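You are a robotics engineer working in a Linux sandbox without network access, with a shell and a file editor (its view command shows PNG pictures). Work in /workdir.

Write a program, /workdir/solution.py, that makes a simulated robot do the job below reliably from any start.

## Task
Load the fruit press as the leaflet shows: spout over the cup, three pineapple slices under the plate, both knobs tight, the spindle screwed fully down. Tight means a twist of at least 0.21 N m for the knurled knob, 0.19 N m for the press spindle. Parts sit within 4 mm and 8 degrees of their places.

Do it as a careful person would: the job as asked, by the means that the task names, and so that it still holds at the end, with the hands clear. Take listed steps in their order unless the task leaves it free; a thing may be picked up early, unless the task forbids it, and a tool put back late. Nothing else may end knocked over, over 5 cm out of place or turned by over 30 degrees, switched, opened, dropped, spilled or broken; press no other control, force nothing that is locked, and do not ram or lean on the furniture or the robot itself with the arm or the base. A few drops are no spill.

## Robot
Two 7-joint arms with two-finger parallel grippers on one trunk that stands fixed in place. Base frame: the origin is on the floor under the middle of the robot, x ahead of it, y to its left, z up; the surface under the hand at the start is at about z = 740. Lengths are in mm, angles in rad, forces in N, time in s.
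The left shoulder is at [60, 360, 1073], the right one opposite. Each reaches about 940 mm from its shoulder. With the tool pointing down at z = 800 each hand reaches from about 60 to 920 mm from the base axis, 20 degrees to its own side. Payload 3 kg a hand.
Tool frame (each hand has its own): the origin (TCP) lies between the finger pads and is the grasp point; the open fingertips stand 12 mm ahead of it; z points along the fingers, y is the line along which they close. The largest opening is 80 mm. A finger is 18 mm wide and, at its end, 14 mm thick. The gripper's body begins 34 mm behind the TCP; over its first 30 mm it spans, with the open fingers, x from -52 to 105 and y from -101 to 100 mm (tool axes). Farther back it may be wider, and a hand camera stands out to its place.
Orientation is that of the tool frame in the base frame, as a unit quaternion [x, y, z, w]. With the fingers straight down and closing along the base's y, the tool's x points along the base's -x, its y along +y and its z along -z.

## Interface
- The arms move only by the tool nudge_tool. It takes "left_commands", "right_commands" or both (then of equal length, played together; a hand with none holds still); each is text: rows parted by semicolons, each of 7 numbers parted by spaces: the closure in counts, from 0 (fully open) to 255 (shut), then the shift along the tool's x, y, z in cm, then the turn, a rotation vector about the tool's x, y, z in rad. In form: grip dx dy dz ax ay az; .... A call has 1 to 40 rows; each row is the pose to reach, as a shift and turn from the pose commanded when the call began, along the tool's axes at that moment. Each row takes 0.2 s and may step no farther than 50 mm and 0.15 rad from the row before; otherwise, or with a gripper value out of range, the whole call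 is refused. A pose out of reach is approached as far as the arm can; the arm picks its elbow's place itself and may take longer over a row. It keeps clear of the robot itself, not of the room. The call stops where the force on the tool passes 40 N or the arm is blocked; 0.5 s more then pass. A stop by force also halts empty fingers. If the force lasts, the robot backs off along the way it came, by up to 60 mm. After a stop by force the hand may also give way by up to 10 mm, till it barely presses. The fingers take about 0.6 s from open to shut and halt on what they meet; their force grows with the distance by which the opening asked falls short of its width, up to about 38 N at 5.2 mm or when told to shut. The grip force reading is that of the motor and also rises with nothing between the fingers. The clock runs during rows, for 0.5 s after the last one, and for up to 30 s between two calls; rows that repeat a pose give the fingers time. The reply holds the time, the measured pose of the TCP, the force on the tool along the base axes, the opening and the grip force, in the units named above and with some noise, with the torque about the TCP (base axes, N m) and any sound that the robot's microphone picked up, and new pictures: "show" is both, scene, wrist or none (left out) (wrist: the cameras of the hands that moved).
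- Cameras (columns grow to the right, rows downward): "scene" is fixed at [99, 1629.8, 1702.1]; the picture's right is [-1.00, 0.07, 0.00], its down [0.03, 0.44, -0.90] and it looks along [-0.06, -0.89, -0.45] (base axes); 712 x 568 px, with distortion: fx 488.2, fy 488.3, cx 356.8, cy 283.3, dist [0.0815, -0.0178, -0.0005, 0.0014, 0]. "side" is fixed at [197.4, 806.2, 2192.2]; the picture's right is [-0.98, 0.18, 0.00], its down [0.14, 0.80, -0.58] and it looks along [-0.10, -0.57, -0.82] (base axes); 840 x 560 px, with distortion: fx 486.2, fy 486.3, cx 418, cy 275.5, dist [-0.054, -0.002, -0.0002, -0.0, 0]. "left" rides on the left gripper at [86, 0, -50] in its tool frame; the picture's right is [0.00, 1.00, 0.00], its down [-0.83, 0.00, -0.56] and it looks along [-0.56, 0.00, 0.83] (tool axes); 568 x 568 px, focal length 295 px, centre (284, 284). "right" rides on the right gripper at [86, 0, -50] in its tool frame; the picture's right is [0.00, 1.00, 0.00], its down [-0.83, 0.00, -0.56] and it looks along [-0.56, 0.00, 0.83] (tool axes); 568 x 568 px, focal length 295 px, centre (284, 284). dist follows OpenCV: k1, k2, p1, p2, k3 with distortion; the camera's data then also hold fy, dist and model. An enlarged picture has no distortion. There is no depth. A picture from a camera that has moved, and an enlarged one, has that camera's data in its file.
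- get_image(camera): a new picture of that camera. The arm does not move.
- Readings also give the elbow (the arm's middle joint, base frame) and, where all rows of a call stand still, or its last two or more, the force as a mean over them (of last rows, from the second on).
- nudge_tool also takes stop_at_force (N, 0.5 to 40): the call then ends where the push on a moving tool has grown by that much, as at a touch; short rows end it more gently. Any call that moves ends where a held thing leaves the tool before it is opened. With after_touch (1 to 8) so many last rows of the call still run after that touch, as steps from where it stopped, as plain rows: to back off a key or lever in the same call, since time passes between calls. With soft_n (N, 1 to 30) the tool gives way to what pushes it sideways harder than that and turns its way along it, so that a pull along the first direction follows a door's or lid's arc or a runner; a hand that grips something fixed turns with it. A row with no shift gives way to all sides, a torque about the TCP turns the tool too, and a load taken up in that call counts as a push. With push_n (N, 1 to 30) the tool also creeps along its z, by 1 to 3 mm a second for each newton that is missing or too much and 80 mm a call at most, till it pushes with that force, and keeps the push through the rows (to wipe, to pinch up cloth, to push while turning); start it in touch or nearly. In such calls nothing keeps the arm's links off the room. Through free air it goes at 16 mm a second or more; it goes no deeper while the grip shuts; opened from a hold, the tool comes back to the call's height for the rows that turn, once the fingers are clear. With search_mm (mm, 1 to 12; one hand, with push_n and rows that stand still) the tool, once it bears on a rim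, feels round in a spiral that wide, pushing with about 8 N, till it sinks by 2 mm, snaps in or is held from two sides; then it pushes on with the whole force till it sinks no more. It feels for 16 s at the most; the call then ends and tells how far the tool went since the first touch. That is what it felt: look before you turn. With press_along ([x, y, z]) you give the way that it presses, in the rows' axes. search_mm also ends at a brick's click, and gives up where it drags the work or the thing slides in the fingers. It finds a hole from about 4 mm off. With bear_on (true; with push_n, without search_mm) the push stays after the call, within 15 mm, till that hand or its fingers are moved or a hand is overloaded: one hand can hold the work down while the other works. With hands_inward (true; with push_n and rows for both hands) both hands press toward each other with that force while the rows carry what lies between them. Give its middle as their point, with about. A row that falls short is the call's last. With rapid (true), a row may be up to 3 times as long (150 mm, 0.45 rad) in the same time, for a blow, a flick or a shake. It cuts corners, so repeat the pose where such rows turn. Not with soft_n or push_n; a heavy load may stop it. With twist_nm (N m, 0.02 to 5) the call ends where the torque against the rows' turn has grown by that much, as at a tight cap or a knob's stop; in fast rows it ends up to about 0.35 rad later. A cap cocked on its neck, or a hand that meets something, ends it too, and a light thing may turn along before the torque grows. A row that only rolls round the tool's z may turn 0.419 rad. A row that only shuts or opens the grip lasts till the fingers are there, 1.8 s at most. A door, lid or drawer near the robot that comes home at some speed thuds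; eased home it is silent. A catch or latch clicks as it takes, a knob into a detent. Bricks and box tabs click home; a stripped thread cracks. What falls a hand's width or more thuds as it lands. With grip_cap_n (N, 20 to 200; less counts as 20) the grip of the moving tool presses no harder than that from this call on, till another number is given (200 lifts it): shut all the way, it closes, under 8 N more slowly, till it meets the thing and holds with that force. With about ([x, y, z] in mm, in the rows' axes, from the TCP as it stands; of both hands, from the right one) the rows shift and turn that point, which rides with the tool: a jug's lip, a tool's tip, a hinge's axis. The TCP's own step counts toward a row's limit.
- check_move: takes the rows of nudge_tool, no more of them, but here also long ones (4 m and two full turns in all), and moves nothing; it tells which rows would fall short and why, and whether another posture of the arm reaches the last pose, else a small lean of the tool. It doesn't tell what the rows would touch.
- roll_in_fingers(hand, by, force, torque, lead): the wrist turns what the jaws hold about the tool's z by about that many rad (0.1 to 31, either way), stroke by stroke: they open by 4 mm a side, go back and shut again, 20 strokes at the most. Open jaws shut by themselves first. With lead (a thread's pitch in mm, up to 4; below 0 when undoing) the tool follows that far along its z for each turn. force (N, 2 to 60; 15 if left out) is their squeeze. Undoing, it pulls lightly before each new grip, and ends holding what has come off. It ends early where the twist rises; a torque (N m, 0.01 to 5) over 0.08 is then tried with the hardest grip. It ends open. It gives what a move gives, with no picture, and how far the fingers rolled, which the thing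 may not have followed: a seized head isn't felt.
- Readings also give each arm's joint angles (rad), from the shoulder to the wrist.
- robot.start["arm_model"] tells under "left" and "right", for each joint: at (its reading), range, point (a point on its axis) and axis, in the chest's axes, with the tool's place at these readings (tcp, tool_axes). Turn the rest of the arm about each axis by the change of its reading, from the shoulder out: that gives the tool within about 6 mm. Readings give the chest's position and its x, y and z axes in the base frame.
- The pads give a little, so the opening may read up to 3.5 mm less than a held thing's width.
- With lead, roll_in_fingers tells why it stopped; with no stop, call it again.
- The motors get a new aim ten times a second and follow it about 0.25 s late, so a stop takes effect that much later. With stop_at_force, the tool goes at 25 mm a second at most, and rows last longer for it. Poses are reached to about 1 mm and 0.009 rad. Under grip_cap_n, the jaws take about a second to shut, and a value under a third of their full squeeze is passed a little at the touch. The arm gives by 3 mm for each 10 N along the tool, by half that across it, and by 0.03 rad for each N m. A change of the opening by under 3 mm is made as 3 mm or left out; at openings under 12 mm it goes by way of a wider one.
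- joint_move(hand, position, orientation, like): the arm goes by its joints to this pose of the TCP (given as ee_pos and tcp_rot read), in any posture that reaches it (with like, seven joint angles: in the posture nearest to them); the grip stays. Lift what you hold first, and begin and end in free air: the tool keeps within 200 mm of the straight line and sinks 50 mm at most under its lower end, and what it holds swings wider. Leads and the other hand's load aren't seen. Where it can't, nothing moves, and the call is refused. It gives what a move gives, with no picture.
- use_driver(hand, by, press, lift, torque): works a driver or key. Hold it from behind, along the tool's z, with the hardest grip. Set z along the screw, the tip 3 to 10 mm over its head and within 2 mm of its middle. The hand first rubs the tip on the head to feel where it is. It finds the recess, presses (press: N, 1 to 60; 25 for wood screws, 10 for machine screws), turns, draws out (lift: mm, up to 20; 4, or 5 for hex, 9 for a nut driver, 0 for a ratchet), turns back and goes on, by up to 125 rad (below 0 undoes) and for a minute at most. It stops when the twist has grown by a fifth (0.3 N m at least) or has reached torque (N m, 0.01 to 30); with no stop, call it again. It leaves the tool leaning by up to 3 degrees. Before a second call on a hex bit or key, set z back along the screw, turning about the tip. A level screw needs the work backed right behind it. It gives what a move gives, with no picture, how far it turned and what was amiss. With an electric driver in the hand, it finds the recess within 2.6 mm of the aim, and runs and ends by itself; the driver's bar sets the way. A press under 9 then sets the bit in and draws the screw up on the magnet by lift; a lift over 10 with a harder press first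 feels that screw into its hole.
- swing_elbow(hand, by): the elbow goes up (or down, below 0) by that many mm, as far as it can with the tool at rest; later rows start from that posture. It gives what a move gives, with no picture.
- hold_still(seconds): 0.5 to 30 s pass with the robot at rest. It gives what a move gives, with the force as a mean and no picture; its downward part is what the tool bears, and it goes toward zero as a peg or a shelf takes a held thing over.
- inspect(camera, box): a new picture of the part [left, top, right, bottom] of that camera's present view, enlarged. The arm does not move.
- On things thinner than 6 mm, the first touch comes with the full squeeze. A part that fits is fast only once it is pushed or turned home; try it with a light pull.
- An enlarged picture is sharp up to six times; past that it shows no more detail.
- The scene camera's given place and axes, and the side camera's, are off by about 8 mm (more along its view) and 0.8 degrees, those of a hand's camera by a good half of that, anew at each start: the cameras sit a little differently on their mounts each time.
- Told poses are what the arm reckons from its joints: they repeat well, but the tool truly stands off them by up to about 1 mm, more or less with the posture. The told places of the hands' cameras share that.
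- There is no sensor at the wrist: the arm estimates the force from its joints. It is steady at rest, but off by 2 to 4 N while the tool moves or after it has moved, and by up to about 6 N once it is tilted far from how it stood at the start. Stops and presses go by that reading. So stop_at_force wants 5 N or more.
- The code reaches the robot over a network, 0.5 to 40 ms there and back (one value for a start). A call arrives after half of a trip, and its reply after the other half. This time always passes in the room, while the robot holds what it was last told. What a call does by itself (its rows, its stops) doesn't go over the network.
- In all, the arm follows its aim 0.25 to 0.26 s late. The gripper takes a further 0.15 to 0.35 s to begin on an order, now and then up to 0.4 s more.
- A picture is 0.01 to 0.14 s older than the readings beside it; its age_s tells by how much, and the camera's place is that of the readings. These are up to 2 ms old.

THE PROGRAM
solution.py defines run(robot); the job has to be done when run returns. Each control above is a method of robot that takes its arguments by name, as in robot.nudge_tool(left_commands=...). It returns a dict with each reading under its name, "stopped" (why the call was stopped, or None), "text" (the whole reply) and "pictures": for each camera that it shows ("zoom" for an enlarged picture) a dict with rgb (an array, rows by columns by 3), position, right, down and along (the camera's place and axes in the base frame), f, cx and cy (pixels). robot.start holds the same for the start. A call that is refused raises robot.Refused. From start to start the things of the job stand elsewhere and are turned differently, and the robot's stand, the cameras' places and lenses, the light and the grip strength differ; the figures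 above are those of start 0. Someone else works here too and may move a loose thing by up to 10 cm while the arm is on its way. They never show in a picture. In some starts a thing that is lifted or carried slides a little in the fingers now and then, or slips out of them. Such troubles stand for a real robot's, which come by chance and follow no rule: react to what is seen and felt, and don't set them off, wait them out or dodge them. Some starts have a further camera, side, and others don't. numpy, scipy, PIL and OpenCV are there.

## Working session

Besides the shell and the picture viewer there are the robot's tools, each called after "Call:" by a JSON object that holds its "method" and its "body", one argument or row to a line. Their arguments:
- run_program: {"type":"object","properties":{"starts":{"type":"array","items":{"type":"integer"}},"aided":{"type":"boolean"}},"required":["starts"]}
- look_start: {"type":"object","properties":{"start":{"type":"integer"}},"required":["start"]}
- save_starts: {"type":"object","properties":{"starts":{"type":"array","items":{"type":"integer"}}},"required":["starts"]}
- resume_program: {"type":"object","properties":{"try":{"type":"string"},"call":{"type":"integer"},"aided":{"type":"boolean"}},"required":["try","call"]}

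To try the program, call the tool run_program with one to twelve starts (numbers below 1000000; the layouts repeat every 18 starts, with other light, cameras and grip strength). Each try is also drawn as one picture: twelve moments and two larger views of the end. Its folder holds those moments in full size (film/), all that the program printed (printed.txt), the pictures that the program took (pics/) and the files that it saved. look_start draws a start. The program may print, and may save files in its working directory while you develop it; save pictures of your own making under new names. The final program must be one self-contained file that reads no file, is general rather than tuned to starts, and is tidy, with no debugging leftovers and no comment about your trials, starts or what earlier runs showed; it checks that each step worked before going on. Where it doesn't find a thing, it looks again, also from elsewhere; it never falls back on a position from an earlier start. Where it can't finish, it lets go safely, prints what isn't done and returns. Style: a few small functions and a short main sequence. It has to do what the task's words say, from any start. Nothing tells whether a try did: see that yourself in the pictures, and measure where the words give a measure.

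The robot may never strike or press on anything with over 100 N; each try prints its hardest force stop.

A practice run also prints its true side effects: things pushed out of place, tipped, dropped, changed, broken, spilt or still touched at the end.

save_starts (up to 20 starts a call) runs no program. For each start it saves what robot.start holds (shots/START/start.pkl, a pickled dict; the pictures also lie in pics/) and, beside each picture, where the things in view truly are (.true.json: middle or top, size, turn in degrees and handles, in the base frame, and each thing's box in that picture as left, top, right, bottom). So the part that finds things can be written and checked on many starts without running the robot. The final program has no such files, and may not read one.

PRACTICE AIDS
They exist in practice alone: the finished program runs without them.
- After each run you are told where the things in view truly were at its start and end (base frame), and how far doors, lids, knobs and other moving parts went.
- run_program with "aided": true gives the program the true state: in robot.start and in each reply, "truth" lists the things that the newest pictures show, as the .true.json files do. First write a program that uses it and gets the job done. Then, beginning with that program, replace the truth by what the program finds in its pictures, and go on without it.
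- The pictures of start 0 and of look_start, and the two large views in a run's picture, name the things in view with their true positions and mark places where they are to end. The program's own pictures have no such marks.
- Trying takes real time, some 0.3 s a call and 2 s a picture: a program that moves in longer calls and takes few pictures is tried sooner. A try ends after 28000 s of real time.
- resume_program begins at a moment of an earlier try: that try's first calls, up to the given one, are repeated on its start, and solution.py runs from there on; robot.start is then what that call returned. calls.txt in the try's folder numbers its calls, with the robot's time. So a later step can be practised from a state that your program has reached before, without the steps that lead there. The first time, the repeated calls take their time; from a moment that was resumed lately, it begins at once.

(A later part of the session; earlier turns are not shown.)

```bash
cd /workdir && cat src/c_vision.py
```

```text
# ---------------------------------------------------------------- seeing

HUES = {'red': (0, 14, .4), 'wood': (31, 11, .25), 'yellow': (50, 12, .3), 'green': (135, 40, .12)}
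# How far a fit may shift a thing (mm) and turn it (degrees).
LYING, FLAT, FREE = (5, 5, .1, .1, .1, 5), (5, 5, 5, .1, .1, 5), (5, 5, 5, 8, 8, 8)


class View:
    """A hand camera's picture."""

    def __init__(self, arm, picture):
        self.arm, self.rgb, self.f = arm, picture['rgb'], picture['f']
        self.centre = np.array([picture['cx'], picture['cy']]) - .5
        self.told = shift(carry(arm.pose, CAMERA))
        axes = np.c_[picture['right'], picture['down'], picture['along']]
        self.told[:3, :3] = Rotation.from_matrix(axes).as_matrix()
        self.tool, self.width, self.cache = arm.pose, arm.width, {}

    @property
    def pose(self):
        return self.told @ self.arm.mount

    def pixels(self, points):
        q = carry(inv(self.pose), points)
        return q[..., :2] / np.maximum(q[..., 2:], 1) * self.f + self.centre

    def scale(self, point):
        """Pixels to the mm at that point."""
        return self.f / max(carry(inv(self.pose), point)[2], 1)

    def shows(self, points, things=()):
        if 'clear' not in self.cache:
            self.cache['clear'] = np.full(self.rgb.shape[:2], 255, np.uint8)
            for prism in hand(round(self.width)).solids:
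                outline = cv2.convexHull(np.int32(self.pixels(carry(self.tool, prism.points))))
                cv2.fillConvexPoly(self.cache['clear'], outline, 0)
        seen = sample(self.cache['clear'], self.pixels(points))[:, 0] > 252
        ways = self.pose[:3, 3] - points[seen]
        seen[seen] = entry(things, points[seen], unit(ways), -.4) > norm(ways, axis=1)
        return seen

    def edges(self, thing, others, most=2000):
        """Some of the thing's visible edge points, the edges' normals in the picture, and their lengths."""
        kind, eye = thing.kind, carry(inv(thing.pose), self.pose[:3, 3])
        rows = np.vstack([np.c_[kind.points, kind.tangents], *[p.sides(eye) for p in kind.solids]])
        rows = rows[::len(rows) // most + 1]
        points, tangents = carry(thing.pose, rows[:, :3]), rows[:, 3:] @ thing.pose[:3, :3].T
        seen = self.shows(points, [thing, *others])
        along = self.pixels(points[seen] + tangents[seen]) - self.pixels(points[seen])
        return points[seen], unit(along)[:, ::-1] * [1, -1], norm(along, axis=1)

    def field(self, blur, points):
        """Strength of the edges at these points by direction (as doubled angles), up to 1, at that blur in pixels."""
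        level = max(round(2 * np.log2(blur)), 0)
        if level not in self.cache:
            blur = 2 ** (level / 2)
            image = cv2.GaussianBlur(np.sqrt(np.float32(self.rgb) + 10), (0, 0), .8 * blur)
            gx, gy = (cv2.Sobel(image, -1, *d, ksize=1) * blur for d in ((1, 0), (0, 1)))
            xx, yy, xy = (gx * gx).sum(2), (gy * gy).sum(2), (gx * gy).sum(2)
            floor = .03 + 2 * np.median((xx + yy)[::4, ::4])
            self.cache[level] = np.int16(1e4 * np.dstack([xx - yy, 2 * xy]) / (xx + yy + floor)[..., None])
        return sample(self.cache[level], self.pixels(points)) / np.float32(1e4)

    def mask(self, colour):
        flat = self.rgb[::4, ::4].reshape(-1, 3) + 1.
        grey = np.median(flat[np.ptp(flat, axis=1) <= .25 * flat.max(1)], 0)
        image = cv2.GaussianBlur(np.float32(self.rgb) / np.float32(grey), (0, 0), 1)
        hue, depth, light = cv2.split(cv2.cvtColor(image, cv2.COLOR_RGB2HSV))
        if colour == 'dark':
            return np.float32((light < .7) & (depth < .4))
        middle, spread, least = HUES[colour]
        return np.float32((abs((hue - middle + 180) % 360 - 180) < spread) & (depth > least))


def sample(image, pixels):
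    flat = np.float32(pixels).reshape(-1, 1, 2)
    parts = [cv2.remap(image, flat[i:i + 30000], None, cv2.INTER_LINEAR) for i in range(0, len(flat), 30000)]
    return np.vstack(parts).reshape(*pixels.shape[:-1], -1)


def scores(thing, views, others, offsets=np.zeros((1, 3)), blur=.6, most=2000):
    """How well the pictures bear out the thing's edges, for each offset of it."""
    total, count = np.zeros(len(offsets)), thing.kind.size * min(most / len(thing.kind.points), 1)
    for view in views:
        points, normals, lengths = view.edges(thing, others, most)
        if len(points):
            scale, (nx, ny) = view.scale(thing.key), normals.T
            found = view.field(blur * scale, points + offsets[:, None])
            total += (found[..., 0] * (nx * nx - ny * ny) + found[..., 1] * 2 * nx * ny) @ lengths / scale
            count += lengths.sum() / scale
    return total / count


def edge_rows(view, thing, others, reach):
    """For each edge point: how it moves with the thing, how far off the picture has it, and how clearly."""
    points, normals, _ = view.edges(thing, others)
    if not len(points):
        return np.zeros((0, 8))
    scale = view.scale(thing.key)
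    reach, blur = max(reach * scale, 1.5), max(reach * scale / 4, .7)
    steps = np.linspace(-reach, reach, 17)
    spots = view.pixels(points)[:, None] + steps[:, None] * normals[:, None]
    image = cv2.GaussianBlur(np.float32(view.rgb) ** .75, (0, 0), blur)
    half = blur * .7 * normals[:, None]
    slope = norm(sample(image, spots + half) - sample(image, spots - half), axis=2)
    left, mid, right = slope[:, :-2], slope[:, 1:-1], slope[:, 2:]
    merit = ((mid >= left) & (mid > right)) * mid / (mid + 4) * np.exp(-(steps[1:-1] / reach) ** 2)
    best = np.arange(len(points)), merit.argmax(1)
    between = ((left - right) / np.minimum(left + right - 2 * mid, -1e-6))[best].clip(-1, 1) * reach / 16
    moves = np.stack([((view.pixels(points + d) - view.pixels(points)) * normals).sum(1) for d in np.eye(3)], 1)
    turns = np.radians(np.cross(points - thing.key, moves))
    weight = merit[best] / max(1, .4 * scale) ** 2
    off = steps[1:-1][best[1]] + between
    return np.c_[moves, turns, off, weight / (1 + (2.5 * off / reach) ** 2)]


def fit(thing, views, others, loose=FREE, reaches=(3, 2, 1.4, 1, 1), around=0, axes=np.eye(3)):
    """Move the thing onto its edges in the pictures, after trying places that far around; gives its score."""
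    others = [t for t in others if t is not thing]
    if around:
        offsets = grid(np.zeros(3), around, max(around / 10, 1))
        thing.pose = shift(offsets[scores(thing, views, others, offsets, max(around / 14, .7), 300).argmax()]) @ thing.pose
    axes = np.kron(np.eye(2), axes)
    moved, stiff = np.zeros(6), axes * 4 / np.square(loose) @ axes.T
    for reach in reaches:
        rows = np.vstack([np.zeros(8)] + [edge_rows(view, thing, others, reach) for view in views])
        J, off, weight = rows[:, :6], rows[:, 6], rows[:, 7]
        step = np.linalg.solve(J.T * weight @ J + stiff, J.T * weight @ off - stiff @ moved)
        thing.pose = shift(thing.key + step[:3]) @ turn(step[3:], 1) @ shift(-thing.key) @ thing.pose
        moved += step
    thing.score = scores(thing, views, others)[0]
    return thing.score


def grid(middle, reach, step):
    xs, ys = (np.arange(-(r // step), r // step + 1) * step for r in np.broadcast_to(reach, 2))
    return middle + np.stack(np.meshgrid(xs, ys, [0.]), -1).reshape(-1, 3)


def nearest(views, point, count=4):
    return sorted((v for v in views if v.shows(point[None])[0]), key=lambda v: -v.scale(point))[:count]


def coloured(views, points, kind):
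    """Whether the pictures show the kind's colour round these points."""
    (votes, seen), span = np.zeros((2, len(points))), min(kind.size / 2, 25)
    for view in views:
        shown, size = view.shows(points), int(span * view.f / max(view.pose[2, 3] - points[0, 2], 50)) + 1
        votes += shown * sample(cv2.blur(view.mask(kind.colour), (size, size)), view.pixels(points))[:, 0]
        seen += shown
    return votes > np.maximum(.3 * seen, min(len(views) / 3, 1))


def guesses(kind, views, others, spots, rest, step):
    """The best poses, with their scores, for a kind of thing in that resting state on each patch of the spots."""
    lean, height = rest
    if kind.colour:
        spots = spots[coloured(views, spots + height * Z, kind)]
    headings = range(0, 360, 20 if kind is KNOB else 60 if lean < 20 else 12) if lean % 180 else \
        range(0, kind.period, 10) if kind.period and kind is not PAN else [0]
    patches = np.unique(spots[:, :2] // (40 * step), axis=0, return_inverse=True)[1]
    for patch in np.unique(patches):
        here = spots[patches == patch]
        centre = here.mean(0)
        close = nearest(views, centre + height * Z)
        for heading in headings:
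            pose = shift(centre + height * Z) @ turn(Z, heading) @ turn(Y, lean) @ shift(-kind.key)
            values = scores(Thing(kind, pose), close, [], here - centre, .7 * step, 100)
            for _ in range(3):
                best = values.argmax()
                yield values[best], Thing(kind, shift(here[best] - centre) @ pose)
                values[norm(here - here[best], axis=1) < kind.size] = -1


def home_in(thing, views, others, step, turns):
    """Shift and turn a rough guess on the table, in ever finer steps, to where it scores best."""
    for level in (1, 2, 4):
        offsets = grid(np.zeros(3), step / level, step / level / 2)
        poses = [shift(thing.key) @ turn(Z, a) @ shift(-thing.key) @ thing.pose for a in turns]
        values = np.array([scores(Thing(thing.kind, T), views, others, offsets, max(step / level / 2, 1), 150) for T in poses])
        best, offset = np.unravel_index(values.argmax(), values.shape)
        thing.pose, turns = shift(offsets[offset]) @ poses[best], np.array([-2.5, 0, 2.5]) / level


def search(kind, views, others, middle, reach, rests, count=1):
    """The best matches for a kind of thing that rests within reach of a place on the table."""
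    step = np.clip(kind.size / 12, 2.5, 9)
    spots = grid(middle, reach, step)
    flats = [t for t in others if t.kind in (TRAY, BOARD) or t.kind is FRAME and len(rests) > 1]
    flats = [t for t in flats if t.kind.colour != kind.colour or len(rests) > 1]
    for flat in flats:
        spots[flat.entry(spots, Z) < 1, 2] = middle[2] + flat.kind.solids[0].high
    spots = spots[entry([t for t in others if t not in flats], spots + 2 * Z, Z) > 9]
    found = [guess for rest in rests for guess in guesses(kind, views, others, spots, rest, step)]
    found, tried = [thing for _, thing in sorted(found, key=lambda f: -f[0])], []
    while found and len(tried) < 4 + 3 * count:
        thing = found[0]
        found = [t for t in found if norm(t.key - thing.key) > kind.size / 2 or angle(t, thing) > 30]
        close = nearest(views, thing.key, 5)
        home_in(thing, close, others, step, range(0, 360, 10) if kind is PAN else (-5, 0, 5))
        fit(thing, close, others, FREE, (4, 3, 2, 2, 1.5, 1))
        tried.append(thing)
        if kind is BAR:
            tried.append(Thing(kind, thing.pose @ turn(Z, 180)))
            fit(tried[-1], close, others)
    chosen = []
    for thing in sorted(tried, key=lambda t: -t.score):
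        if all(norm(thing.key - t.key) > kind.size for t in chosen + others if t.kind is kind):
            chosen.append(thing)
    return chosen[:count]


def angle(a, b):
    """How differently two things of a kind are turned, as far as it can be seen."""
    between = inv(a.pose) @ b.pose
    return norm(rotvec(between)) if a.kind.period else tilt(between)


def matches(views):
    """Features that two of the pictures share: the pictures' numbers and the rays in the camera's axes."""
    sift, features, pairs = cv2.SIFT_create(1500, contrastThreshold=.015, enable_precise_upscale=True), [], []
    for view in views:
        keys, marks = sift.detectAndCompute(cv2.cvtColor(view.rgb, cv2.COLOR_RGB2GRAY), None)
        features.append((np.array([[*(k.pt - view.centre) / view.f, 1] for k in keys]), marks))
    for i, j in itertools.combinations(range(len(views)), 2):
        for a, b in cv2.BFMatcher().knnMatch(features[i][1], features[j][1], k=2):
            rays = features[i][0][a.queryIdx], features[j][0][a.trainIdx]
            if a.distance < .72 * b.distance and norm(rays[0] - rays[1]) > .06:
                pairs.append((i, j, *rays))
    return map(np.array, zip(*pairs))


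def pad_corner(views, side):
    """The outer corner of an open finger's black pad: a view, the corner's place, and its pixel there."""
    image = cv2.GaussianBlur(np.float32(np.median([v.rgb for v in views], 0)) ** .75, (0, 0), .7)
    view, steps = views[0], np.arange(-3.5, 3.5, .1)
    known = seen = np.array([8.8, 49.2 * side, 9.6])
    for across, along in [(side * Y, -Z), (Z, -side * Y)] * 2:
        spots = carry(view.tool, seen + steps[:, None, None] * across + np.arange(2, 7)[:, None] * along)
        rise = np.gradient(sample(image, view.pixels(spots)).mean((1, 2))).clip(0)
        seen = seen + across * np.average(steps, weights=rise ** 4 + 1e-12)
    return view, carry(view.tool, known), view.pixels(carry(view.tool, seen))


def calibrate(views):
    """Find how the hand cameras sit on their mounts, from the fingers and from features that they see
    from several poses. Gives the features' places."""
    i, j, first, second = matches(views)
    arms, corners = list(dict.fromkeys(view.arm for view in views)), []

    def rays(x):
        for arm, m in zip(arms, x.reshape(-1, 6)):
            arm.mount = shift(m[:3] * 3) @ turn(m[3:], .4)
        T = np.array([view.pose for view in views])
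        a, b = np.einsum('nij,nj->ni', T[i, :3, :3], first), np.einsum('nij,nj->ni', T[j, :3, :3], second)
        return T[i, :3, 3], T[j, :3, 3] - T[i, :3, 3], a, b

    def misses(x):
        _, base, a, b = rays(x)
        na, nb = np.cross(base, a), np.cross(base, b)
        pads = [np.tile(view.pixels(place) - pixel, 100) for view, place, pixel in corners]
        return np.hstack([views[0].f * (na * b).sum(1) / np.sqrt((na * na + nb * nb).sum(1)), *pads, .3 * x])

    x = np.zeros(6 * len(arms))
    for scale in (3, 1, 1, .4):
        x = least_squares(misses, x, loss='cauchy', f_scale=scale).x
        start, base, a, b = rays(x)
        if scale <= 1:
            corners = [pad_corner([v for v in views if v.arm is arm], side) for arm in arms for side in BOTH]
    across = np.cross(a, b)
    places = start + a * ((np.cross(base, b) * across).sum(1) / (across * across).sum(1))[:, None]
    return places[(abs(misses(x)[:len(i)]) < 1) & (norm(across, axis=1) > .15)]


def leaflet(places, table):
    """The leaflet on its stand, as a slab through the features that lie in one leaning plane."""
    places, best = places[(places[:, 2] > table + 15) & (places[:, 2] < table + 400)], []
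    for a, b, c in np.random.default_rng(0).choice(places, (2000 * (len(places) > 0), 3)):
        normal = unit(np.cross(b - a, c - a))
        members = places[abs((places - a) @ normal) < 4]
        if .3 < abs(normal[2]) < .8 and len(members) > len(best):
            best = members
    if len(best) < 40:
        return []
    middle = np.median(best, 0)
    normal = np.linalg.svd(best - middle, full_matrices=False)[2][2]
    normal *= np.sign(normal[2])
    pose = shift(middle) @ turn(Z, bearing(normal)) @ turn(Y, np.degrees(np.arccos(normal[2])))
    local = carry(inv(pose), best)
    low, high = np.percentile(local[:, 1], (2, 98))
    spare = max((420 - high + low) / 2, 0) + 20
    foot = (table - middle[2]) / pose[2, 0]
    return [Thing(Kind('leaflet', [block(-40, 4, (foot - 340, foot), (low - spare, high + spare))]), pose)]


def bare_spots(views, middle):
    """Places on the table with no edges round them in any picture, and the room that each has."""
    spots = grid(middle, (300, 600), 10)
    busy, seen = np.ones((2, len(spots)))
    for view in views:
        shown = view.shows(spots)
        busy += shown * norm(view.field(2, spots), axis=1)
        seen += shown
    room = 10 * cv2.distanceTransform(np.pad(np.uint8(busy < .5 * seen).reshape(121, 61), 1), cv2.DIST_L2, 5)
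    return np.c_[spots, room[1:-1, 1:-1].ravel()]
```

```bash
cd /workdir && cat src/d_arm.py src/f_dev.py
```

```text
# ---------------------------------------------------------------- arms

SPAN = 715          # from shoulder to wrist, a little short of where the elbow snaps through


class Arm:
    def __init__(self, robot, side):
        self.robot, self.side, self.sign = robot, side, 1 if side == 'left' else -1
        self.shoulder = np.add(robot.start['chest position'], robot.start['arm_model'][side]['point'][0])
        self.park = shift(400, 450 * self.sign, 1080) @ DOWN
        self.posture = robot.start[side + '_joint angles']
        self.mount, self.grip = np.eye(4), 0
        self.load = self.hold = None            # the thing in the fingers, and the tool's pose in its frame
        self.origin = None                      # the pose from which the load was taken
        self.seeming = None                     # the load's pose in the tool's frame, as the camera has it
        self.read(robot.start)

    def read(self, reply, goal=None):
        """Note the readings, and the commanded pose from which the next rows count."""
        self.pose = shift(reply[self.side + '_ee_pos'])
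        self.pose[:3, :3] = Rotation.from_quat(reply[self.side + '_tcp_rot']).as_matrix()
        self.width, self.joints, self.aim = reply[self.side + '_width'], reply[self.side + '_joint angles'], self.pose
        trace(self, goal)  # dev
        if goal is not None and not reply['stopped']:
            miss = inv(goal) @ self.pose
            if norm(miss[:3, 3]) < 2.5 and norm(rotvec(miss)) < 1.5:
                self.aim = goal @ shift(miss[:3, 3] / 4) @ turn(rotvec(miss), 1 / 4)
        if self.load:
            self.load.pose = self.pose @ inv(self.hold)
        return reply['stopped']

    def wrist(self, T):
        """Roughly where the wrist joint stands with the tool at T (one pose or many)."""
        along = T[..., :3, 2]
        behind = T[..., :3, 3] - 207 * along
        return behind + 88 * unit(np.cross(along, np.cross(self.shoulder - behind, along)))

    def strain(self, T):
        """How awkward the poses are for this arm; infinite where they are out of its range."""
        out, z, x = T[..., :3, 3] - self.shoulder, T[..., :3, 2], T[..., :3, 0]
        flat = x[..., :2] - z[..., :2] * x[..., 2:] / (z[..., 2:] - 1.000001)
        heading = np.degrees(np.arctan2(-flat[..., 1], -flat[..., 0]) - np.arctan2(out[..., 1], out[..., 0]))
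        heading = abs((heading + 45 * self.sign + 180) % 360 - 180)
        lean, span = np.degrees(np.arccos(-z[..., 2].clip(-1, 1))), norm(self.wrist(T) - self.shoulder, axis=-1)
        cost = (heading / 90) ** 2 + (lean / 20) ** 2 + ((span - span.clip(330, 580)) / 50) ** 2
        return np.where((heading < 158) & (lean < 80) & (span < SPAN - 1), cost, np.inf)

    def angles(self, T):
        """Position, lean and heading, the heading counted within the wrist's range."""
        lean = swing(-Z, T[:3, 2])
        middle = bearing(T[:3, 3] - self.shoulder) - 45 * self.sign
        heading = bearing((turn(lean, -1) @ T @ DOWN)[:3, 0])
        return np.r_[T[:3, 3], lean, (heading - middle + 180) % 360 - 180 + middle]

    def within(self, T):
        """The pose, drawn toward the shoulder where it would overstretch the arm."""
        out = self.wrist(T) - self.shoulder
        excess = norm(out[:2]) - np.sqrt(max(SPAN ** 2 - out[2] ** 2, 0))
        return shift(-max(excess, 0) * unit(out[:2]), 0) @ T

    def path(self, poses, step, degrees):
        out = []
        for a, b in itertools.pairwise([self.angles(T) for T in [self.aim, *poses]]):
            turned = norm((b - a)[3:6]) + abs(b - a)[6]
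            n = int(max(norm((b - a)[:3]) / step, turned / degrees)) + 1
            out += [shift(v[:3]) @ turn(v[3:6], 1) @ turn(Z, v[6]) @ DOWN for v in np.linspace(a, b, n + 1)[1:]]
        return [self.within(T) for T in out]

    def rows(self, poses):
        rows, last = [], np.zeros(3)
        for T in poses:
            D = inv(self.aim) @ T
            w = np.radians(rotvec(D))
            last = min(w, w - 2 * np.pi * unit(w), key=lambda v: norm(v - last))
            rows.append('%d %.3f %.3f %.3f %.5f %.5f %.5f' % (self.grip, *D[:3, 3] / 10, *last))
        return {self.side + '_commands': ';'.join(rows)}

    def reaches(self, *poses):
        try:
            text = self.robot.check_move(**self.rows(self.path(poses, 400, 60)))['text']
            if 'every row is in reach' not in text: print(self.side, 'from', self.angles(self.aim), 'to', self.angles(poses[-1]), '%.1f' % self.strain(poses[-1]), len(self.path(poses, 400, 60)), text, file=open('reach.txt', 'a'))  # dev
            return 'every row is in reach' in text
        except self.robot.Refused:
            return False

    def move(self, *poses, step=45, **options):
        """Go through the poses; tells why the arm stopped early, if it did."""
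        path = self.path(poses, step, 8)
        path.append(path[-1])
        for i in range(0, len(path), 40):
            part = path[i:i + 40]
            stopped = self.read(self.robot.nudge_tool(**self.rows(part), **options), part[-1])
            if stopped:
                log('   stop', self.side, stopped, self.pose[:3, 3], 'of', part[-1][:3, 3], 'w', self.width)  # dev
                return stopped

    def go(self, *poses, **options):
        stopped = self.move(*poses, **options)
        if stopped:
            raise Retry(stopped)

    def lift(self, by):
        self.go(shift(0, 0, by) @ self.aim, step=10)

    def lower(self, T, step):
        """Feel the way straight down to T; tells by how much the hand stopped short."""
        for force in (6, 10):
            if not self.move(T, step=step, stop_at_force=force) or self.pose[2, 3] < T[2, 3] + 2.5 or self.lost():
                break
        return self.pose[2, 3] - T[2, 3]

    def lost(self):
        return self.load and abs(self.width - self.load.grip.width) > 5

    def open_to(self, width, **options):
        self.grip = round(255 * (1 - min(width, 80) / 80))
        self.read(self.robot.nudge_tool(**self.rows([self.aim]), **options), self.aim)

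    def cramped(self):
        """Whether the elbow has drifted far to a side or has snapped through."""
        return abs(self.joints[2]) > .7 or self.joints[3] < .5

    def unwind(self):
        """Take the parking pose in a posture like the one at the start."""
        place, quaternion = self.park[:3, 3].tolist(), Rotation.from_matrix(self.park[:3, :3]).as_quat().tolist()
        log('  unwind', self.side, self.joints)  # dev
        with contextlib.suppress(self.robot.Refused):
            self.read(self.robot.joint_move(hand=self.side, position=place, orientation=quaternion, like=self.posture))
        log('  unwound', self.joints)  # dev

    def twist(self, by, lead, torque):
        """Turn the screw between the fingers; tells whether it was stopped by that torque."""
        stopped = self.read(self.robot.roll_in_fingers(hand=self.side, by=by, lead=lead, torque=torque))
        log('  roll', torque, stopped, DEV['last'].get('fingers rolled'), DEV['last'].get('strokes'), self.pose[:3, 3], self.width)  # dev
        self.grip = round(255 * (1 - self.width / 80))
        return 'torque' in (stopped or '')

    def look(self):
        view = View(self, self.robot.get_image(camera=self.side)['pictures'][self.side])
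        keep(view)  # dev
        return view


import pickle, time  # dev
DEV = {}  # dev
np.set_printoptions(precision=1, suppress=True, linewidth=200)  # dev
def dev_start(robot, bench):  # dev
    DEV.update(bench=bench, t=0, n=0, truth=[], t0=time.time())  # dev
    class Spy:  # dev
        def __getattr__(s, name):  # dev
            f = getattr(robot, name)  # dev
            if name in ('start', 'Refused'): return f  # dev
            def g(**k):  # dev
                DEV['n'] += 1  # dev
                r = f(**k)  # dev
                DEV['last'] = r; DEV['t'] = r.get('time', DEV['t']); DEV['truth'] = r.get('truth') or DEV['truth']  # dev
                if r.get('stopped') or r.get('sound'): open('texts.txt', 'a').write('%d %s\n' % (DEV['n'], r['text']))  # dev
                return r  # dev
            return g  # dev
    bench.robot = Spy()  # dev
    for a in bench.arms: a.robot = bench.robot  # dev
def log(*a):  # dev
    print('%4d %4.0f' % (DEV.get('n', 0), DEV.get('t', 0)), *a, file=open('log.txt', 'a') if 'n' in DEV else None)  # dev
def said(t):  # dev
    s = '%s %.2f %s t%.1f' % (t.kind.name, t.score, t.key, tilt(t.pose))  # dev
    m = carry(t.pose, t.kind.middle)  # dev
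    tr = [x for x in DEV.get('truth', []) if t.kind.name in x['name']]  # dev
    if tr:  # dev
        x = min(tr, key=lambda x: norm(m - x['centre']))  # dev
        s += ' [err %s t%d]' % (m - x['centre'], x['tilt'])  # dev
    return s  # dev
def delta(arm, a, b):  # dev
    R = arm.pose[:3, :3]  # dev
    return np.r_[(a.key - b.key) @ R, rotvec(a.pose @ inv(b.pose)) @ R]  # dev
def keep(v):  # dev
    b = DEV['bench']  # dev
    pickle.dump(dict(n=DEV['n'], side=v.arm.side, pose=v.tool, width=v.width, told=v.told, f=v.f, centre=v.centre, mount=v.arm.mount, table=b.table, truth=DEV['truth'],  # dev
        load=b.things.index(v.arm.load) if v.arm.load else None, things=[(t.kind.name, t.pose) for t in b.things]), open('views.pkl', 'ab'))  # dev
def trace(arm, goal):  # dev
    if 'n' in DEV: print(DEV['n'], arm.side, arm.angles(arm.pose), arm.joints, arm.width, DEV['last'].get(arm.side + '_contact_force'), 'miss %.1f' % norm((goal - arm.pose)[:3, 3]) if goal is not None else '', file=open('trace.txt', 'a'))  # dev
```

```bash
cd /workdir && cat src/e_job.py | head -330
```

```text
# ---------------------------------------------------------------- the bench

# Lookout poses of the left hand (x, y, z, heading, lean); the right hand's are their mirror images.
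LOOKOUTS = [(500, 400, 1060, 0, 20), (620, 420, 1020, -75, 5), (640, 300, 1020, 70, 25), (600, 200, 1040, 20, 38),
            (470, 120, 1000, -10, -12), (660, 60, 1010, -100, 22), (560, 40, 1000, 25, 10)]
MIDDLE, EXTENT = np.array([610., -50, 0]), (280, 650)       # the part of the table that they overlook
STOCK = [(FRAME, 1), (TRAY, 1), (BOARD, 1), (BAR, 1), (SLICE, 3), (PAN, 1), (SLEEVE, 1), (CUP, 1),
         (SPINDLE, 1), (KNOB, 2), (PLATE, 1)]


class Bench:
    """What stands on the table, and how the hands look at it and keep clear of it."""

    def __init__(self, robot):
        self.robot, self.arms = robot, [Arm(robot, 'left'), Arm(robot, 'right')]
        self.things, self.table, self.spots = [], 740, None
        self.room = 8                           # the gap between an open finger and what it is to take

    def all(self, kind):
        return [t for t in self.things if t.kind is kind]

    def besides(self, thing):
        return [t for t in self.things if t is not thing]

    def place(self, seat):
        """The pose of a seat that is given in the frame's axes."""
        return level(self.all(FRAME)[0].pose @ seat)

    def opening(self, thing):
        return min(thing.grip.width + 2 * self.room, 80)

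    def on_frame(self, thing):
        frame, = self.all(FRAME)
        return bool(thing.kind.grips) and np.isfinite(frame.entry(thing.key[None], -Z)[0])

    def rise(self, arm, T, width=80, spare=0):
        """How far the hand at T has to be raised to clear all things; with room to spare, its load too."""
        things = self.besides(arm.load)
        points = np.vstack([np.zeros(3)] + [carry(t.pose, t.kind.points) for t in things])
        movers = [(BODY, T, self.room / 2), (WRIST, shift(arm.wrist(T)), self.room)]
        if width is not None:
            movers.append((hand(round(width)), T, self.room / 5))
        if spare and arm.load:
            movers.append((arm.load.kind, T @ inv(arm.hold), 0))
        need = 0
        for kind, pose, margin in movers:
            own = carry(pose, kind.points)
            gap = min(entry(things, own + 1000 * Z, -Z, margin + spare).min(),
                      Thing(kind, pose).entry(points - 1000 * Z, Z, margin + spare).min())
            need = max(need, 1000 - gap, self.table + margin + spare - own[:, 2].min())
        return need

    def cleared(self, arm, T, width=80, spare=0):
        return shift(0, 0, self.rise(arm, T, width, spare)) @ T

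    def park(self, arm):
        if norm((arm.aim - arm.park)[:3, 3]) > 30:
            self.cross(arm, arm.park)
        if arm.cramped():
            arm.unwind()

    def make_way(self, arm=None):
        for other in self.arms:
            if other is not arm:
                self.park(other)

    def reaches(self, arm, *poses):
        self.make_way(arm)
        if arm.cramped() and not arm.load:
            self.park(arm)
        return arm.reaches(*poses)

    def cross(self, arm, T):
        """Go up, across at a height that is free, and down to T."""
        height = max(arm.aim[2, 3], T[2, 3])
        height += max(self.rise(arm, at_height(P, height), arm.width, 14) for P in [arm.aim, *arm.path([T], 35, 15)])
        corners = [at_height(P, height) for P in (arm.aim, T) if P[2, 3] < height - 1]
        arm.go(*[P for P in corners for _ in range(2)], T)

    def travel(self, arm, T):
        self.make_way(arm)
        self.cross(arm, T)

    def above(self, arm, T):
        """Come to stand straight over T, no lower than the hand is now."""
        self.travel(arm, at_height(T, arm.aim[2, 3]))
        if norm((arm.pose - T)[:2, 3]) > 1:
            arm.go(at_height(T, arm.aim[2, 3]))
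        if norm((arm.pose - T)[:2, 3]) > 2.5:
            arm.go(shift(0, 0, 30) @ T, step=5, stop_at_force=8)

    def survey(self):
        views = []
        for arm in self.arms:
            arm.open_to(80)
            for x, y, z, heading, lean in LOOKOUTS:
                T = shift(x, y * arm.sign, z) @ turn(Z, heading * arm.sign) @ turn(Y, lean) @ DOWN
                if self.reaches(arm, T):
                    self.travel(arm, T)
                    views.append(arm.look())
        return views

    def take_stock(self):
        views = self.survey()
        places = calibrate(views)
        self.table = np.median(places[abs(places[:, 2] - self.table) < 8, 2])
        self.things = leaflet(places, self.table)
        self.spots = bare_spots(views, MIDDLE - 50 * X + self.table * Z)
        for kind, count in STOCK:
            rests = kind.rests[:{KNOB: 4, PLATE: 2}.get(kind, 1)]
            found = search(kind, views, self.things, MIDDLE + self.table * Z, EXTENT, rests, count)
            found += [Thing(kind, shift(MIDDLE + self.table * Z)) for _ in range(count - len(found))]
            for thing in found:
                thing.settle()
                if kind is FRAME and thing.score > kind.least:
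                    self.table = thing.pose[2, 3]
                if kind in (TRAY, BOARD):
                    thing.pose = at_height(thing.pose, self.table)
                    fit(thing, views, self.things, LYING, around=8)
                log(' stock', said(thing))  # dev
            self.things += [t for t in found if kind not in (TRAY, BOARD) or t.score > kind.least]
        frame, = self.all(FRAME)
        self.locate(frame)
        for thing in self.besides(frame):
            thing.pose = shift(0, 0, frame.pose[2, 3] - self.table) @ thing.pose
        self.table = frame.pose[2, 3]

    def views_of(self, thing, distance):
        """Pictures of the thing from two sides, by the hand that sees it best."""
        points, options = carry(thing.pose, thing.kind.points[::3]), []
        for heading, lean in itertools.product(range(0, 360, 30), (-10, 10, 35)):
            T = shift(thing.key) @ turn(Z, heading) @ turn(Y, lean) @ DOWN @ shift(0, 0, -distance)
            ways = unit(carry(T, CAMERA) - points)
            hidden = np.isfinite(entry(self.besides(thing), points, ways, -.4))[np.isinf(thing.entry(points, ways, -.4))]
            options += [(arm.strain(T) / 2 + 12 * hidden.mean(), arm, T, unit(ways.mean(0))) for arm in self.arms]
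        views = []
        while options and len(views) < 2:
            options.sort(key=lambda option: option[0])
            cost, arm, T, way = options.pop(0)
            if np.isfinite(cost) and self.reaches(arm, T := self.cleared(arm, T, spare=16)):
                if arm.grip:
                    arm.open_to(80)
                self.travel(arm, T)
                views.append(arm.look())
                options = [(c + norm(rotvec(inv(T) @ P)) / 90, a, P, w) for c, a, P, w in options if a is arm and w @ way < .92]
        return views

    def track(self, thing, views, reach, seat=None):
        """Follow the thing in the pictures, searching round its last place if it isn't plainly there."""
        kind, others = thing.kind, self.besides(thing)
        found = [Thing(kind, thing.pose)]
        fit(found[0], views, others, around=5)
        if seat is not None:
            found.append(Thing(kind, seat))
            found[1].score = fit(found[1], views, others, LYING, (1.5, 1, 1), around=5) + .1
        doubtful = max(t.score for t in found) < kind.least + .12
        if doubtful or kind is KNOB and not self.on_frame(thing):
            middle = MIDDLE if reach is EXTENT else thing.key * [1, 1, 0]
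            found += search(kind, views, others, middle + self.table * Z, reach if doubtful else 10, kind.rests)
        best = max(found, key=lambda t: t.score)
        log('  track', said(best), 'moved', best.key - thing.key, 'scores', [round(float(t.score), 2) for t in found])  # dev
        thing.score = best.score
        if best.score >= kind.least:
            thing.pose = best.pose
        return best.score >= kind.least

    def track_frame(self, views, reach):
        """Follow the frame, and with it the things that stand on it."""
        frame, = self.all(FRAME)
        riders = [t for t in self.things if self.on_frame(t) and all(t is not arm.load for arm in self.arms)]
        others, old = [t for t in self.besides(frame) if t not in riders], level(frame.pose, FRAME.key)

        def carried(pose):
            return [Thing(t.kind, level(pose, FRAME.key) @ inv(old) @ t.pose) for t in riders]

        found = [Thing(FRAME, old)]
        if fit(found[0], views, others + riders, around=5) < FRAME.least + .1:
            middle = MIDDLE if reach is EXTENT else frame.key * [1, 1, 0]
            prisms = [p.placed(inv(old) @ t.pose) for t in riders if tilt(t.pose) < 10 for p in t.kind.prisms]
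            whole = Kind('loaded frame', FRAME.prisms + prisms, FRAME.key, period=360)
            for guess in search(whole, views, others, middle + self.table * Z, reach, whole.rests):
                found.append(Thing(FRAME, shift(guess.key - frame.key) @ old))
                home_in(found[-1], views, others + carried(found[-1].pose), 6, range(-180, 180, 5))
                fit(found[-1], views, others + carried(found[-1].pose))
        best = max(found, key=lambda t: t.score)
        log('  track', said(best), 'moved', best.key - frame.key, 'scores', [round(float(t.score), 2) for t in found])  # dev
        frame.score = best.score
        if best.score >= FRAME.least:
            for rider, moved in zip(riders, carried(best.pose)):
                rider.pose = moved.pose
            frame.pose = best.pose
        return best.score >= FRAME.least

    def locate(self, thing, seat=None):
        """Find the thing from close by; where it is missing, look from farther off, then over the whole table."""
        misses = 0
        for _ in range(8):
            views = self.survey() if misses == 2 else self.views_of(thing, (80 + thing.kind.size, 220)[misses])
            reach, likely = (120, 220, EXTENT)[misses], None
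            if seat is not None and self.on_frame(thing) and self.track_frame(views, reach):
                likely = self.place(seat)
            before = thing.key
            if self.track_frame(views, reach) if thing.kind is FRAME else self.track(thing, views, reach, likely):
                thing.settle()
                if not misses and norm(thing.key - before) < 20:
                    return
                misses = 0
            elif (misses := misses + 1) > 2:
                break
        raise Failed("can't find the " + thing.kind.name)

    def sight(self, arm, T):
        """Two pictures from either side of T: seen thus, the camera's errors are alike at every grasp and seat."""
        sides = [T @ shift(0, 32 * side, 0) for side in BOTH]
        height = max(self.cleared(arm, P, arm.width, 16)[2, 3] for P in (T, *sides))
        views = []
        for P in sorted(sides, key=lambda P: norm((P - arm.aim)[:3, 3])):
            self.travel(arm, at_height(P, height))
            views.append(arm.look())
        return views


# ---------------------------------------------------------------- planning

def holds(grip, leans):
    """The tool's poses in a thing's frame."""
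    return np.array([turn(Z, way) @ grip.pose @ turn(Z, flip) @ turn(Y, lean) @ DOWN
                     for way in grip.ways for flip in (0, 180) for lean in leans])


def easiest(bench, thing, arms, options, goals):
    """The least awkward arm, hold and goal with which the thing can be taken and put down, if there are any."""
    kind, held, known = thing.kind, arms[0].load is thing, {}

    def checked(arm, T, width, slack):
        key = arm, width, *np.round(T.ravel(), 1)
        if key not in known:
            P = bench.cleared(arm, T, width)
            known[key] = P if P[2, 3] - T[2, 3] <= slack and bench.reaches(arm, shift(0, 0, 30) @ P, P) else None
        return known[key]

    costs = np.array([arm.strain(goals[:, None] @ options) + (0 if held else arm.strain(thing.pose @ options)) for arm in arms])
    costs += 2 * (1 + options[:, 2, 2]) + 8 * (kind is PAN) * (options[:, 1, 0] > 0)
    slack = thing.grip.slack * (1.3 - bench.room / 10)
    for index in np.argsort(costs, axis=None)[:(costs < 30).sum()]:
        a, g, h = np.unravel_index(index, costs.shape)
        arm = arms[a]
        grasp = arm.pose if held else checked(arm, thing.pose @ options[h], bench.opening(thing), slack)
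        if grasp is not None:
            hold, load, arm.load = inv(thing.pose) @ grasp, arm.load, thing
            end = checked(arm, goals[g] @ hold, thing.grip.width + 7, 4 if kind is SLICE else 1.5)
            arm.load = load
            if end is not None:
                log('  plan', arm.side, 'cost %.1f' % costs[a, g, h], 'room', bench.room, 'w', thing.grip.width, 'pick', arm.angles(grasp), 'put', arm.angles(end), len(known))  # dev
                return arm, options[h], goals[g]


def plan(bench, thing, goals, grips, leans):
    """How to bring the thing to one of the goals, with as much room round the hand as there is."""
    carrier = [arm for arm in bench.arms if arm.load is thing]
    for bench.room, thing.grip in itertools.product((8, 5, 3), [thing.grip] if carrier else grips):
        options = carrier[0].hold[None] if carrier else holds(thing.grip, leans)
        if way := easiest(bench, thing, carrier or bench.arms, options, np.array(goals)):
            return way
    log('  no plan')  # dev


def plan_aside(bench, thing):
    """A plan to put the thing on a bare spot in easy reach of both hands, as nearly upright as can be."""
    kind = thing.kind
    spots = bench.spots[bench.spots[:, 3] > min(kind.size + 25, bench.spots[:, 3].max() - 1)]
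    points = np.vstack([carry(t.pose, t.kind.points[::5]) for t in bench.besides(thing)])
    room = np.minimum(spots[:, 3], norm(spots[:, None, :2] - points[:, :2], axis=2).min(1)).clip(0, kind.size + 90)
    spot = spots[(room - .15 * norm(spots[:, :2] - [480, -100], axis=1)).argmax()]
    for rest in sorted(lean for lean, _ in kind.rests):
        goals = []
        for lean in (rest, rest + 20) if kind is KNOB else (rest,):
            for heading in range(-60, 61, 15) if lean > 45 else range(0, 360, 15):
                T = turn(Z, heading) @ turn(Y, lean) @ shift(-kind.middle)
                goals.append(shift(spot[:2], bench.table - carry(T, kind.points)[:, 2].min()) @ T)
        if way := plan(bench, thing, goals, kind.grips, range(-180, 180, 10)):
            return way


def plan_seat(bench, thing, goal):
    """A plan to seat the thing, in a hold that suits its fit and lets the camera see it go in."""
    goals = [goal @ turn(Z, a) for a in range(0, 1 if thing.kind.period else 360, 15)]
    leans = {KNOB: range(-20, 21, 10), SPINDLE: range(-50, 1, 10)}.get(thing.kind, range(-40, 41, 10))
    return plan(bench, thing, goals, thing.kind.grips[:1], leans)


# ---------------------------------------------------------------- handling

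def take(bench, arm, thing, hold):
    """Bring the open fingers down round the thing and shut them."""
    width, before = bench.opening(thing), thing.key
    views = bench.sight(arm, shift(0, 0, 55) @ thing.pose @ hold)
    seen = Thing(thing.kind, thing.pose)
    fit(seen, views, bench.besides(thing), FLAT, around=5)
    log('  sight', said(seen), 'moved', seen.key - before)  # dev
    if seen.score < thing.kind.least - .1 or norm(seen.key - before) > 5:
        raise Retry('it is not where it was')
    thing.pose = seen.pose if thing.kind.period else shift(seen.key - before) @ thing.pose
    grasp = bench.cleared(arm, thing.pose @ hold, width)
    arm.open_to(width)
    bench.above(arm, grasp)
    if arm.lower(grasp, 5) > 2.5 or norm((arm.pose - grasp)[:3, 3]) > 4:
        raise Retry('something is in the way')
    arm.open_to(0, grip_cap_n=20 if thing.kind is SLICE else 200)
    log('  grip', arm.width)  # dev
    if abs(arm.width - thing.grip.width) > 4:
        raise Retry('the fingers missed it')


def pick(bench, arm, thing, hold):
    take(bench, arm, thing, hold)
    centred = (inv(arm.pose) @ thing.pose @ hold)[:3, 3] * [1, 0, 1]
    arm.origin, arm.load, arm.hold = thing.pose, thing, hold @ shift(-centred)
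    arm.seeming = inv(arm.pose) @ in_fingers(arm, arm.look(), arm.pose @ inv(arm.hold), (0,)).pose
    arm.lift(40)


def in_fingers(arm, view, pose, drops):
    """The load as the picture has it, free to have slid down and swung between the fingers."""
    found = [Thing(arm.load.kind, shift(0, 0, -drop) @ pose) for drop in drops]
    for t in found:
        fit(t, [view], [], (4, .5, 4, 1, 8, .5), (4, 3, 2, 1.4, 1, 1), axes=arm.pose[:3, :3])
    return max(found, key=lambda t: t.score)
```

```bash
cd /workdir && cat src/e_job.py | tail -n +331
```

```text
def check_hold(arm, view):
    """See whether the load has moved in the fingers since it was taken."""
    if arm.lost():
        raise Retry('it slipped out')
    same = Thing(arm.load.kind, arm.pose @ arm.seeming)
    best = in_fingers(arm, view, same.pose, (0, 4, 8))
    fit(same, [view], [], (.2,) * 6, (1, 1))
    log('  hold same %.2f best %.2f' % (same.score, best.score), 'moved', delta(arm, best, same), 'bias', delta(arm, same, arm.load)[[0, 2, 4]], 'w', arm.width, said(arm.load))  # dev
    if best.score > same.score + .06:
        arm.load.pose = best.pose @ inv(arm.seeming) @ inv(arm.hold)
        arm.seeming, arm.hold = inv(arm.pose) @ best.pose, inv(arm.load.pose) @ arm.pose


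def let_go(arm):
    thing, arm.load = arm.load, None
    arm.open_to(thing.grip.width + 7)
    arm.lift(45)


def set_down(bench, arm, goal):
    bench.travel(arm, bench.cleared(arm, shift(0, 0, 30) @ goal @ arm.hold, arm.width, 16))
    check_hold(arm, arm.look())
    arm.lower(bench.cleared(arm, goal @ arm.hold, arm.load.grip.width + 7), 2.5)
    let_go(arm)


def put(bench, arm, seat):
    """Lower the load into its seat, given in the frame's axes."""
    thing, (frame,), (sleeve,) = arm.load, bench.all(FRAME), bench.all(SLEEVE)
    for _ in range(3):
        views = bench.sight(arm, shift(0, 0, 35) @ bench.place(seat) @ arm.hold)
        check_hold(arm, views[-1])
        in_view = views[-1].shows(carry(frame.pose, FRAME.points), [thing]).mean() > .1
        if in_view and not bench.track_frame(views, 120):
            raise Retry('the press is not where it was')
        goal = bench.place(seat)
        if thing.kind in (SLICE, PLATE) and fit(sleeve, views, bench.things, FLAT) > SLEEVE.least:
            log('  guide', said(sleeve), sleeve.key[:2] - goal[:2, 3])  # dev
            goal[:2, 3] = sleeve.key[:2]
        T = bench.cleared(arm, goal @ arm.hold, thing.grip.width + 7)
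        bench.above(arm, T)
        arm.lower(shift(0, 0, 30) @ T, 5)
        short = arm.lower(shift(0, 0, -1) @ T, 2) - 1
        if short > 3 and not arm.lost() and thing.kind is not SLICE:
            down = (-arm.aim[2, :3]).round(4).tolist()
            reply = bench.robot.nudge_tool(**arm.rows([arm.aim] * 3), push_n=10, search_mm=3, press_along=down)
            arm.read(reply)
            log('  search', reply['text'][:400])  # dev
            short = arm.pose[2, 3] - T[2, 3]
        log('  put short %.1f' % short, 'off', (arm.pose - T)[:2, 3])  # dev
        if arm.lost():
            raise Retry('it slipped out')
        if short <= 3:
            return let_go(arm)
        arm.lift(45)
    raise Retry("it doesn't go in")


def recover(bench):
    """Bring the hands into a clear state: empty, open and raised."""
    for arm in bench.arms:
        if arm.load:
            arm.read(bench.robot.hold_still(seconds=1.5), arm.aim)
            if arm.lost():
                arm.load = None
        if arm.load:
            way = plan_aside(bench, arm.load)
            set_down(bench, arm, way[2] if way else arm.origin)
        elif arm.grip:
            arm.open_to(max(80 - arm.grip / 255 * 80, arm.width + 7))
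            arm.lift(45)


def from_above(bench, point, width):
    """The arm and pose for working straight down at that point, if there are any."""
    poses = np.array([shift(point) @ turn(Z, way) @ DOWN for way in range(0, 360, 15)])
    for cost, a, i in sorted((c, a, i) for a, arm in enumerate(bench.arms) for i, c in enumerate(arm.strain(poses))):
        arm = bench.arms[a]
        if np.isfinite(cost) and bench.rise(arm, poses[i], width) < 1 and bench.reaches(arm, poses[i]):
            return arm, poses[i]


def centre_slice(bench, thing, seat):
    """Drag a slice that lies to one side of the sleeve to the middle, with the shut fingertips."""
    for _ in range(3):
        by = (bench.place(seat) - thing.pose)[:3, 3] * [1, 1, 0]
        way = norm(by) > 2.5 and from_above(bench, thing.key + by / 2 + 12 * Z, None)
        if not way:
            return
        arm, T = way
        bench.travel(arm, bench.cleared(arm, shift(-by / 2) @ T, arm.width, 16))
        arm.open_to(0, grip_cap_n=20)
        arm.lower(shift(6 * Z - by / 2) @ T, 5)
        arm.move(shift(-3 * Z - by / 2) @ T, step=1.5, stop_at_force=5)
        arm.move(shift(by) @ arm.pose, step=1)
        arm.lift(70)
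        thing.pose = shift(by) @ thing.pose
        bench.locate(thing, seat)


def seated(bench, thing, seat):
    off = inv(bench.place(seat)) @ thing.pose
    miss = carry(off, thing.kind.key) - thing.kind.key
    turned = norm(rotvec(off)) if thing.kind.period else tilt(off)
    log('  seat', thing.kind.name, miss, '%.1f' % turned)  # dev
    across, height, degrees = {SLICE: (8, 5, 12), KNOB: (2.5, 3, 12), SPINDLE: (9, 3, 7)}.get(thing.kind, (3, 3, 5))
    return norm(miss[:2]) < across and abs(miss[2]) < height and turned < degrees


def attempts(bench, name, step):
    """Repeat a step, clearing up after each mishap, till it tells that it is done."""
    tidy = True
    for _ in range(10):
        try:
            if not tidy:
                recover(bench)
            tidy = True
            if bench.all(FRAME)[0].score < FRAME.least:
                bench.locate(*bench.all(FRAME))
            if step():
                return
        except Retry as why:
            print('%s: %s; trying again' % (name, why))
            log('RETRY', name, why)  # dev
            tidy = False
    raise Failed('the %s is not in place' % name)


def install(bench, thing, seat):
    """Get the thing into its seat, by way of the table where it has to be turned over or change hands."""
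    kind, (frame,) = thing.kind, bench.all(FRAME)
    release = at_height(seat, 122) if kind is SLICE else seat
    log('INSTALL', kind.name)  # dev

    def step():
        bench.locate(thing, seat)
        if seated(bench, thing, seat):
            if kind is SLICE:
                centre_slice(bench, thing, seat)
            return True
        direct = plan_seat(bench, thing, bench.place(release))
        way = direct or plan_aside(bench, thing)
        if not way:
            raise Failed('there is no way to take the ' + kind.name)
        arm, hold, goal = way
        local = inv(frame.pose) @ goal
        pick(bench, arm, thing, hold)
        if direct:
            put(bench, arm, local)
            thing.pose = bench.place(seat)
        else:
            set_down(bench, arm, goal)

    attempts(bench, kind.name, step)


def screw(bench, thing, lead):
    """Turn a part that stands on its thread; tells whether it got tight."""
    kind = thing.kind
    thing.pose, thing.grip, bench.room = level(thing.pose, kind.key), kind.grips[0], 6
    way = from_above(bench, (thing.pose @ thing.grip.pose)[:3, 3] + 6 * Z, bench.opening(thing))
    if not way:
        raise Failed('no hand reaches down on the ' + kind.name)
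    arm, T = way
    take(bench, arm, thing, inv(thing.pose) @ T)
    before = arm.pose[2, 3]
    tight = any(arm.twist(by, lead, torque) for by, torque in ((20, .27), (20, .27), (12, .27), (4, .24)))
    tight = tight and arm.width < thing.grip.width + 22         # else the fingers caught on something beside it
    if tight:
        arm.twist(1, lead, .36)
    thing.pose = shift(0, 0, arm.pose[2, 3] - before) @ thing.pose
    arm.lift(45)
    return tight


def fasten(bench, thing, seat, travel, lead):
    """Stand a part on its thread, that far over its seat, and screw it down tight."""
    tight = None

    def step():
        nonlocal tight
        if tight is not None:
            bench.locate(thing, seat)
            if tight and seated(bench, thing, seat):
                return True
        if tight is None or norm((thing.pose - bench.place(seat))[:3, 3]) > travel + 10:
            install(bench, thing, shift(0, 0, travel) @ seat)
        log('TIGHTEN', thing.kind.name)  # dev
        tight = False
        tight = screw(bench, thing, lead)

    attempts(bench, thing.kind.name, step)


def load_press(bench, todo):
    bench.take_stock()
    frame, = bench.all(FRAME)
    by_distance = lambda kind: sorted(bench.all(kind), key=lambda t: norm(t.key - frame.key))
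    for kind, seat in (CUP, shift(0, -92, 12)), (PAN, shift(0, 0, 56)), (SLEEVE, shift(0, 0, 60)):
        install(bench, *bench.all(kind), seat)
        todo.pop(0)
    for layer, thing in enumerate(by_distance(SLICE)):
        install(bench, thing, shift(0, 0, 64 + 17 * layer))
    todo.pop(0)
    for kind, seat in (PLATE, shift(0, 0, 115)), (BAR, shift(0, 0, 152)):
        install(bench, *bench.all(kind), seat)
        todo.pop(0)
    for side, thing in zip(BOTH, by_distance(KNOB)):
        fasten(bench, thing, shift(68 * side, 0, 166), 7, 1.25)
    todo.pop(0)
    fasten(bench, *bench.all(SPINDLE), shift(0, 0, 139.5), 12, 2)
    todo.pop(0)


def run(robot):
    bench, todo = Bench(robot), ['cup', 'pan', 'sleeve', 'slices', 'plate', 'crossbar', 'knobs', 'spindle']
    dev_start(robot, bench)  # dev
    try:
        load_press(bench, todo)
    except (Failed, Retry, robot.Refused) as why:
        print('Stopped: %s. Not done: %s.' % (why, ', '.join(todo)))
        log('FAILED', why)  # dev
    for clear_up in (recover, Bench.make_way):
        with contextlib.suppress(Retry, robot.Refused):
            clear_up(bench)
    log('END')  # dev
```

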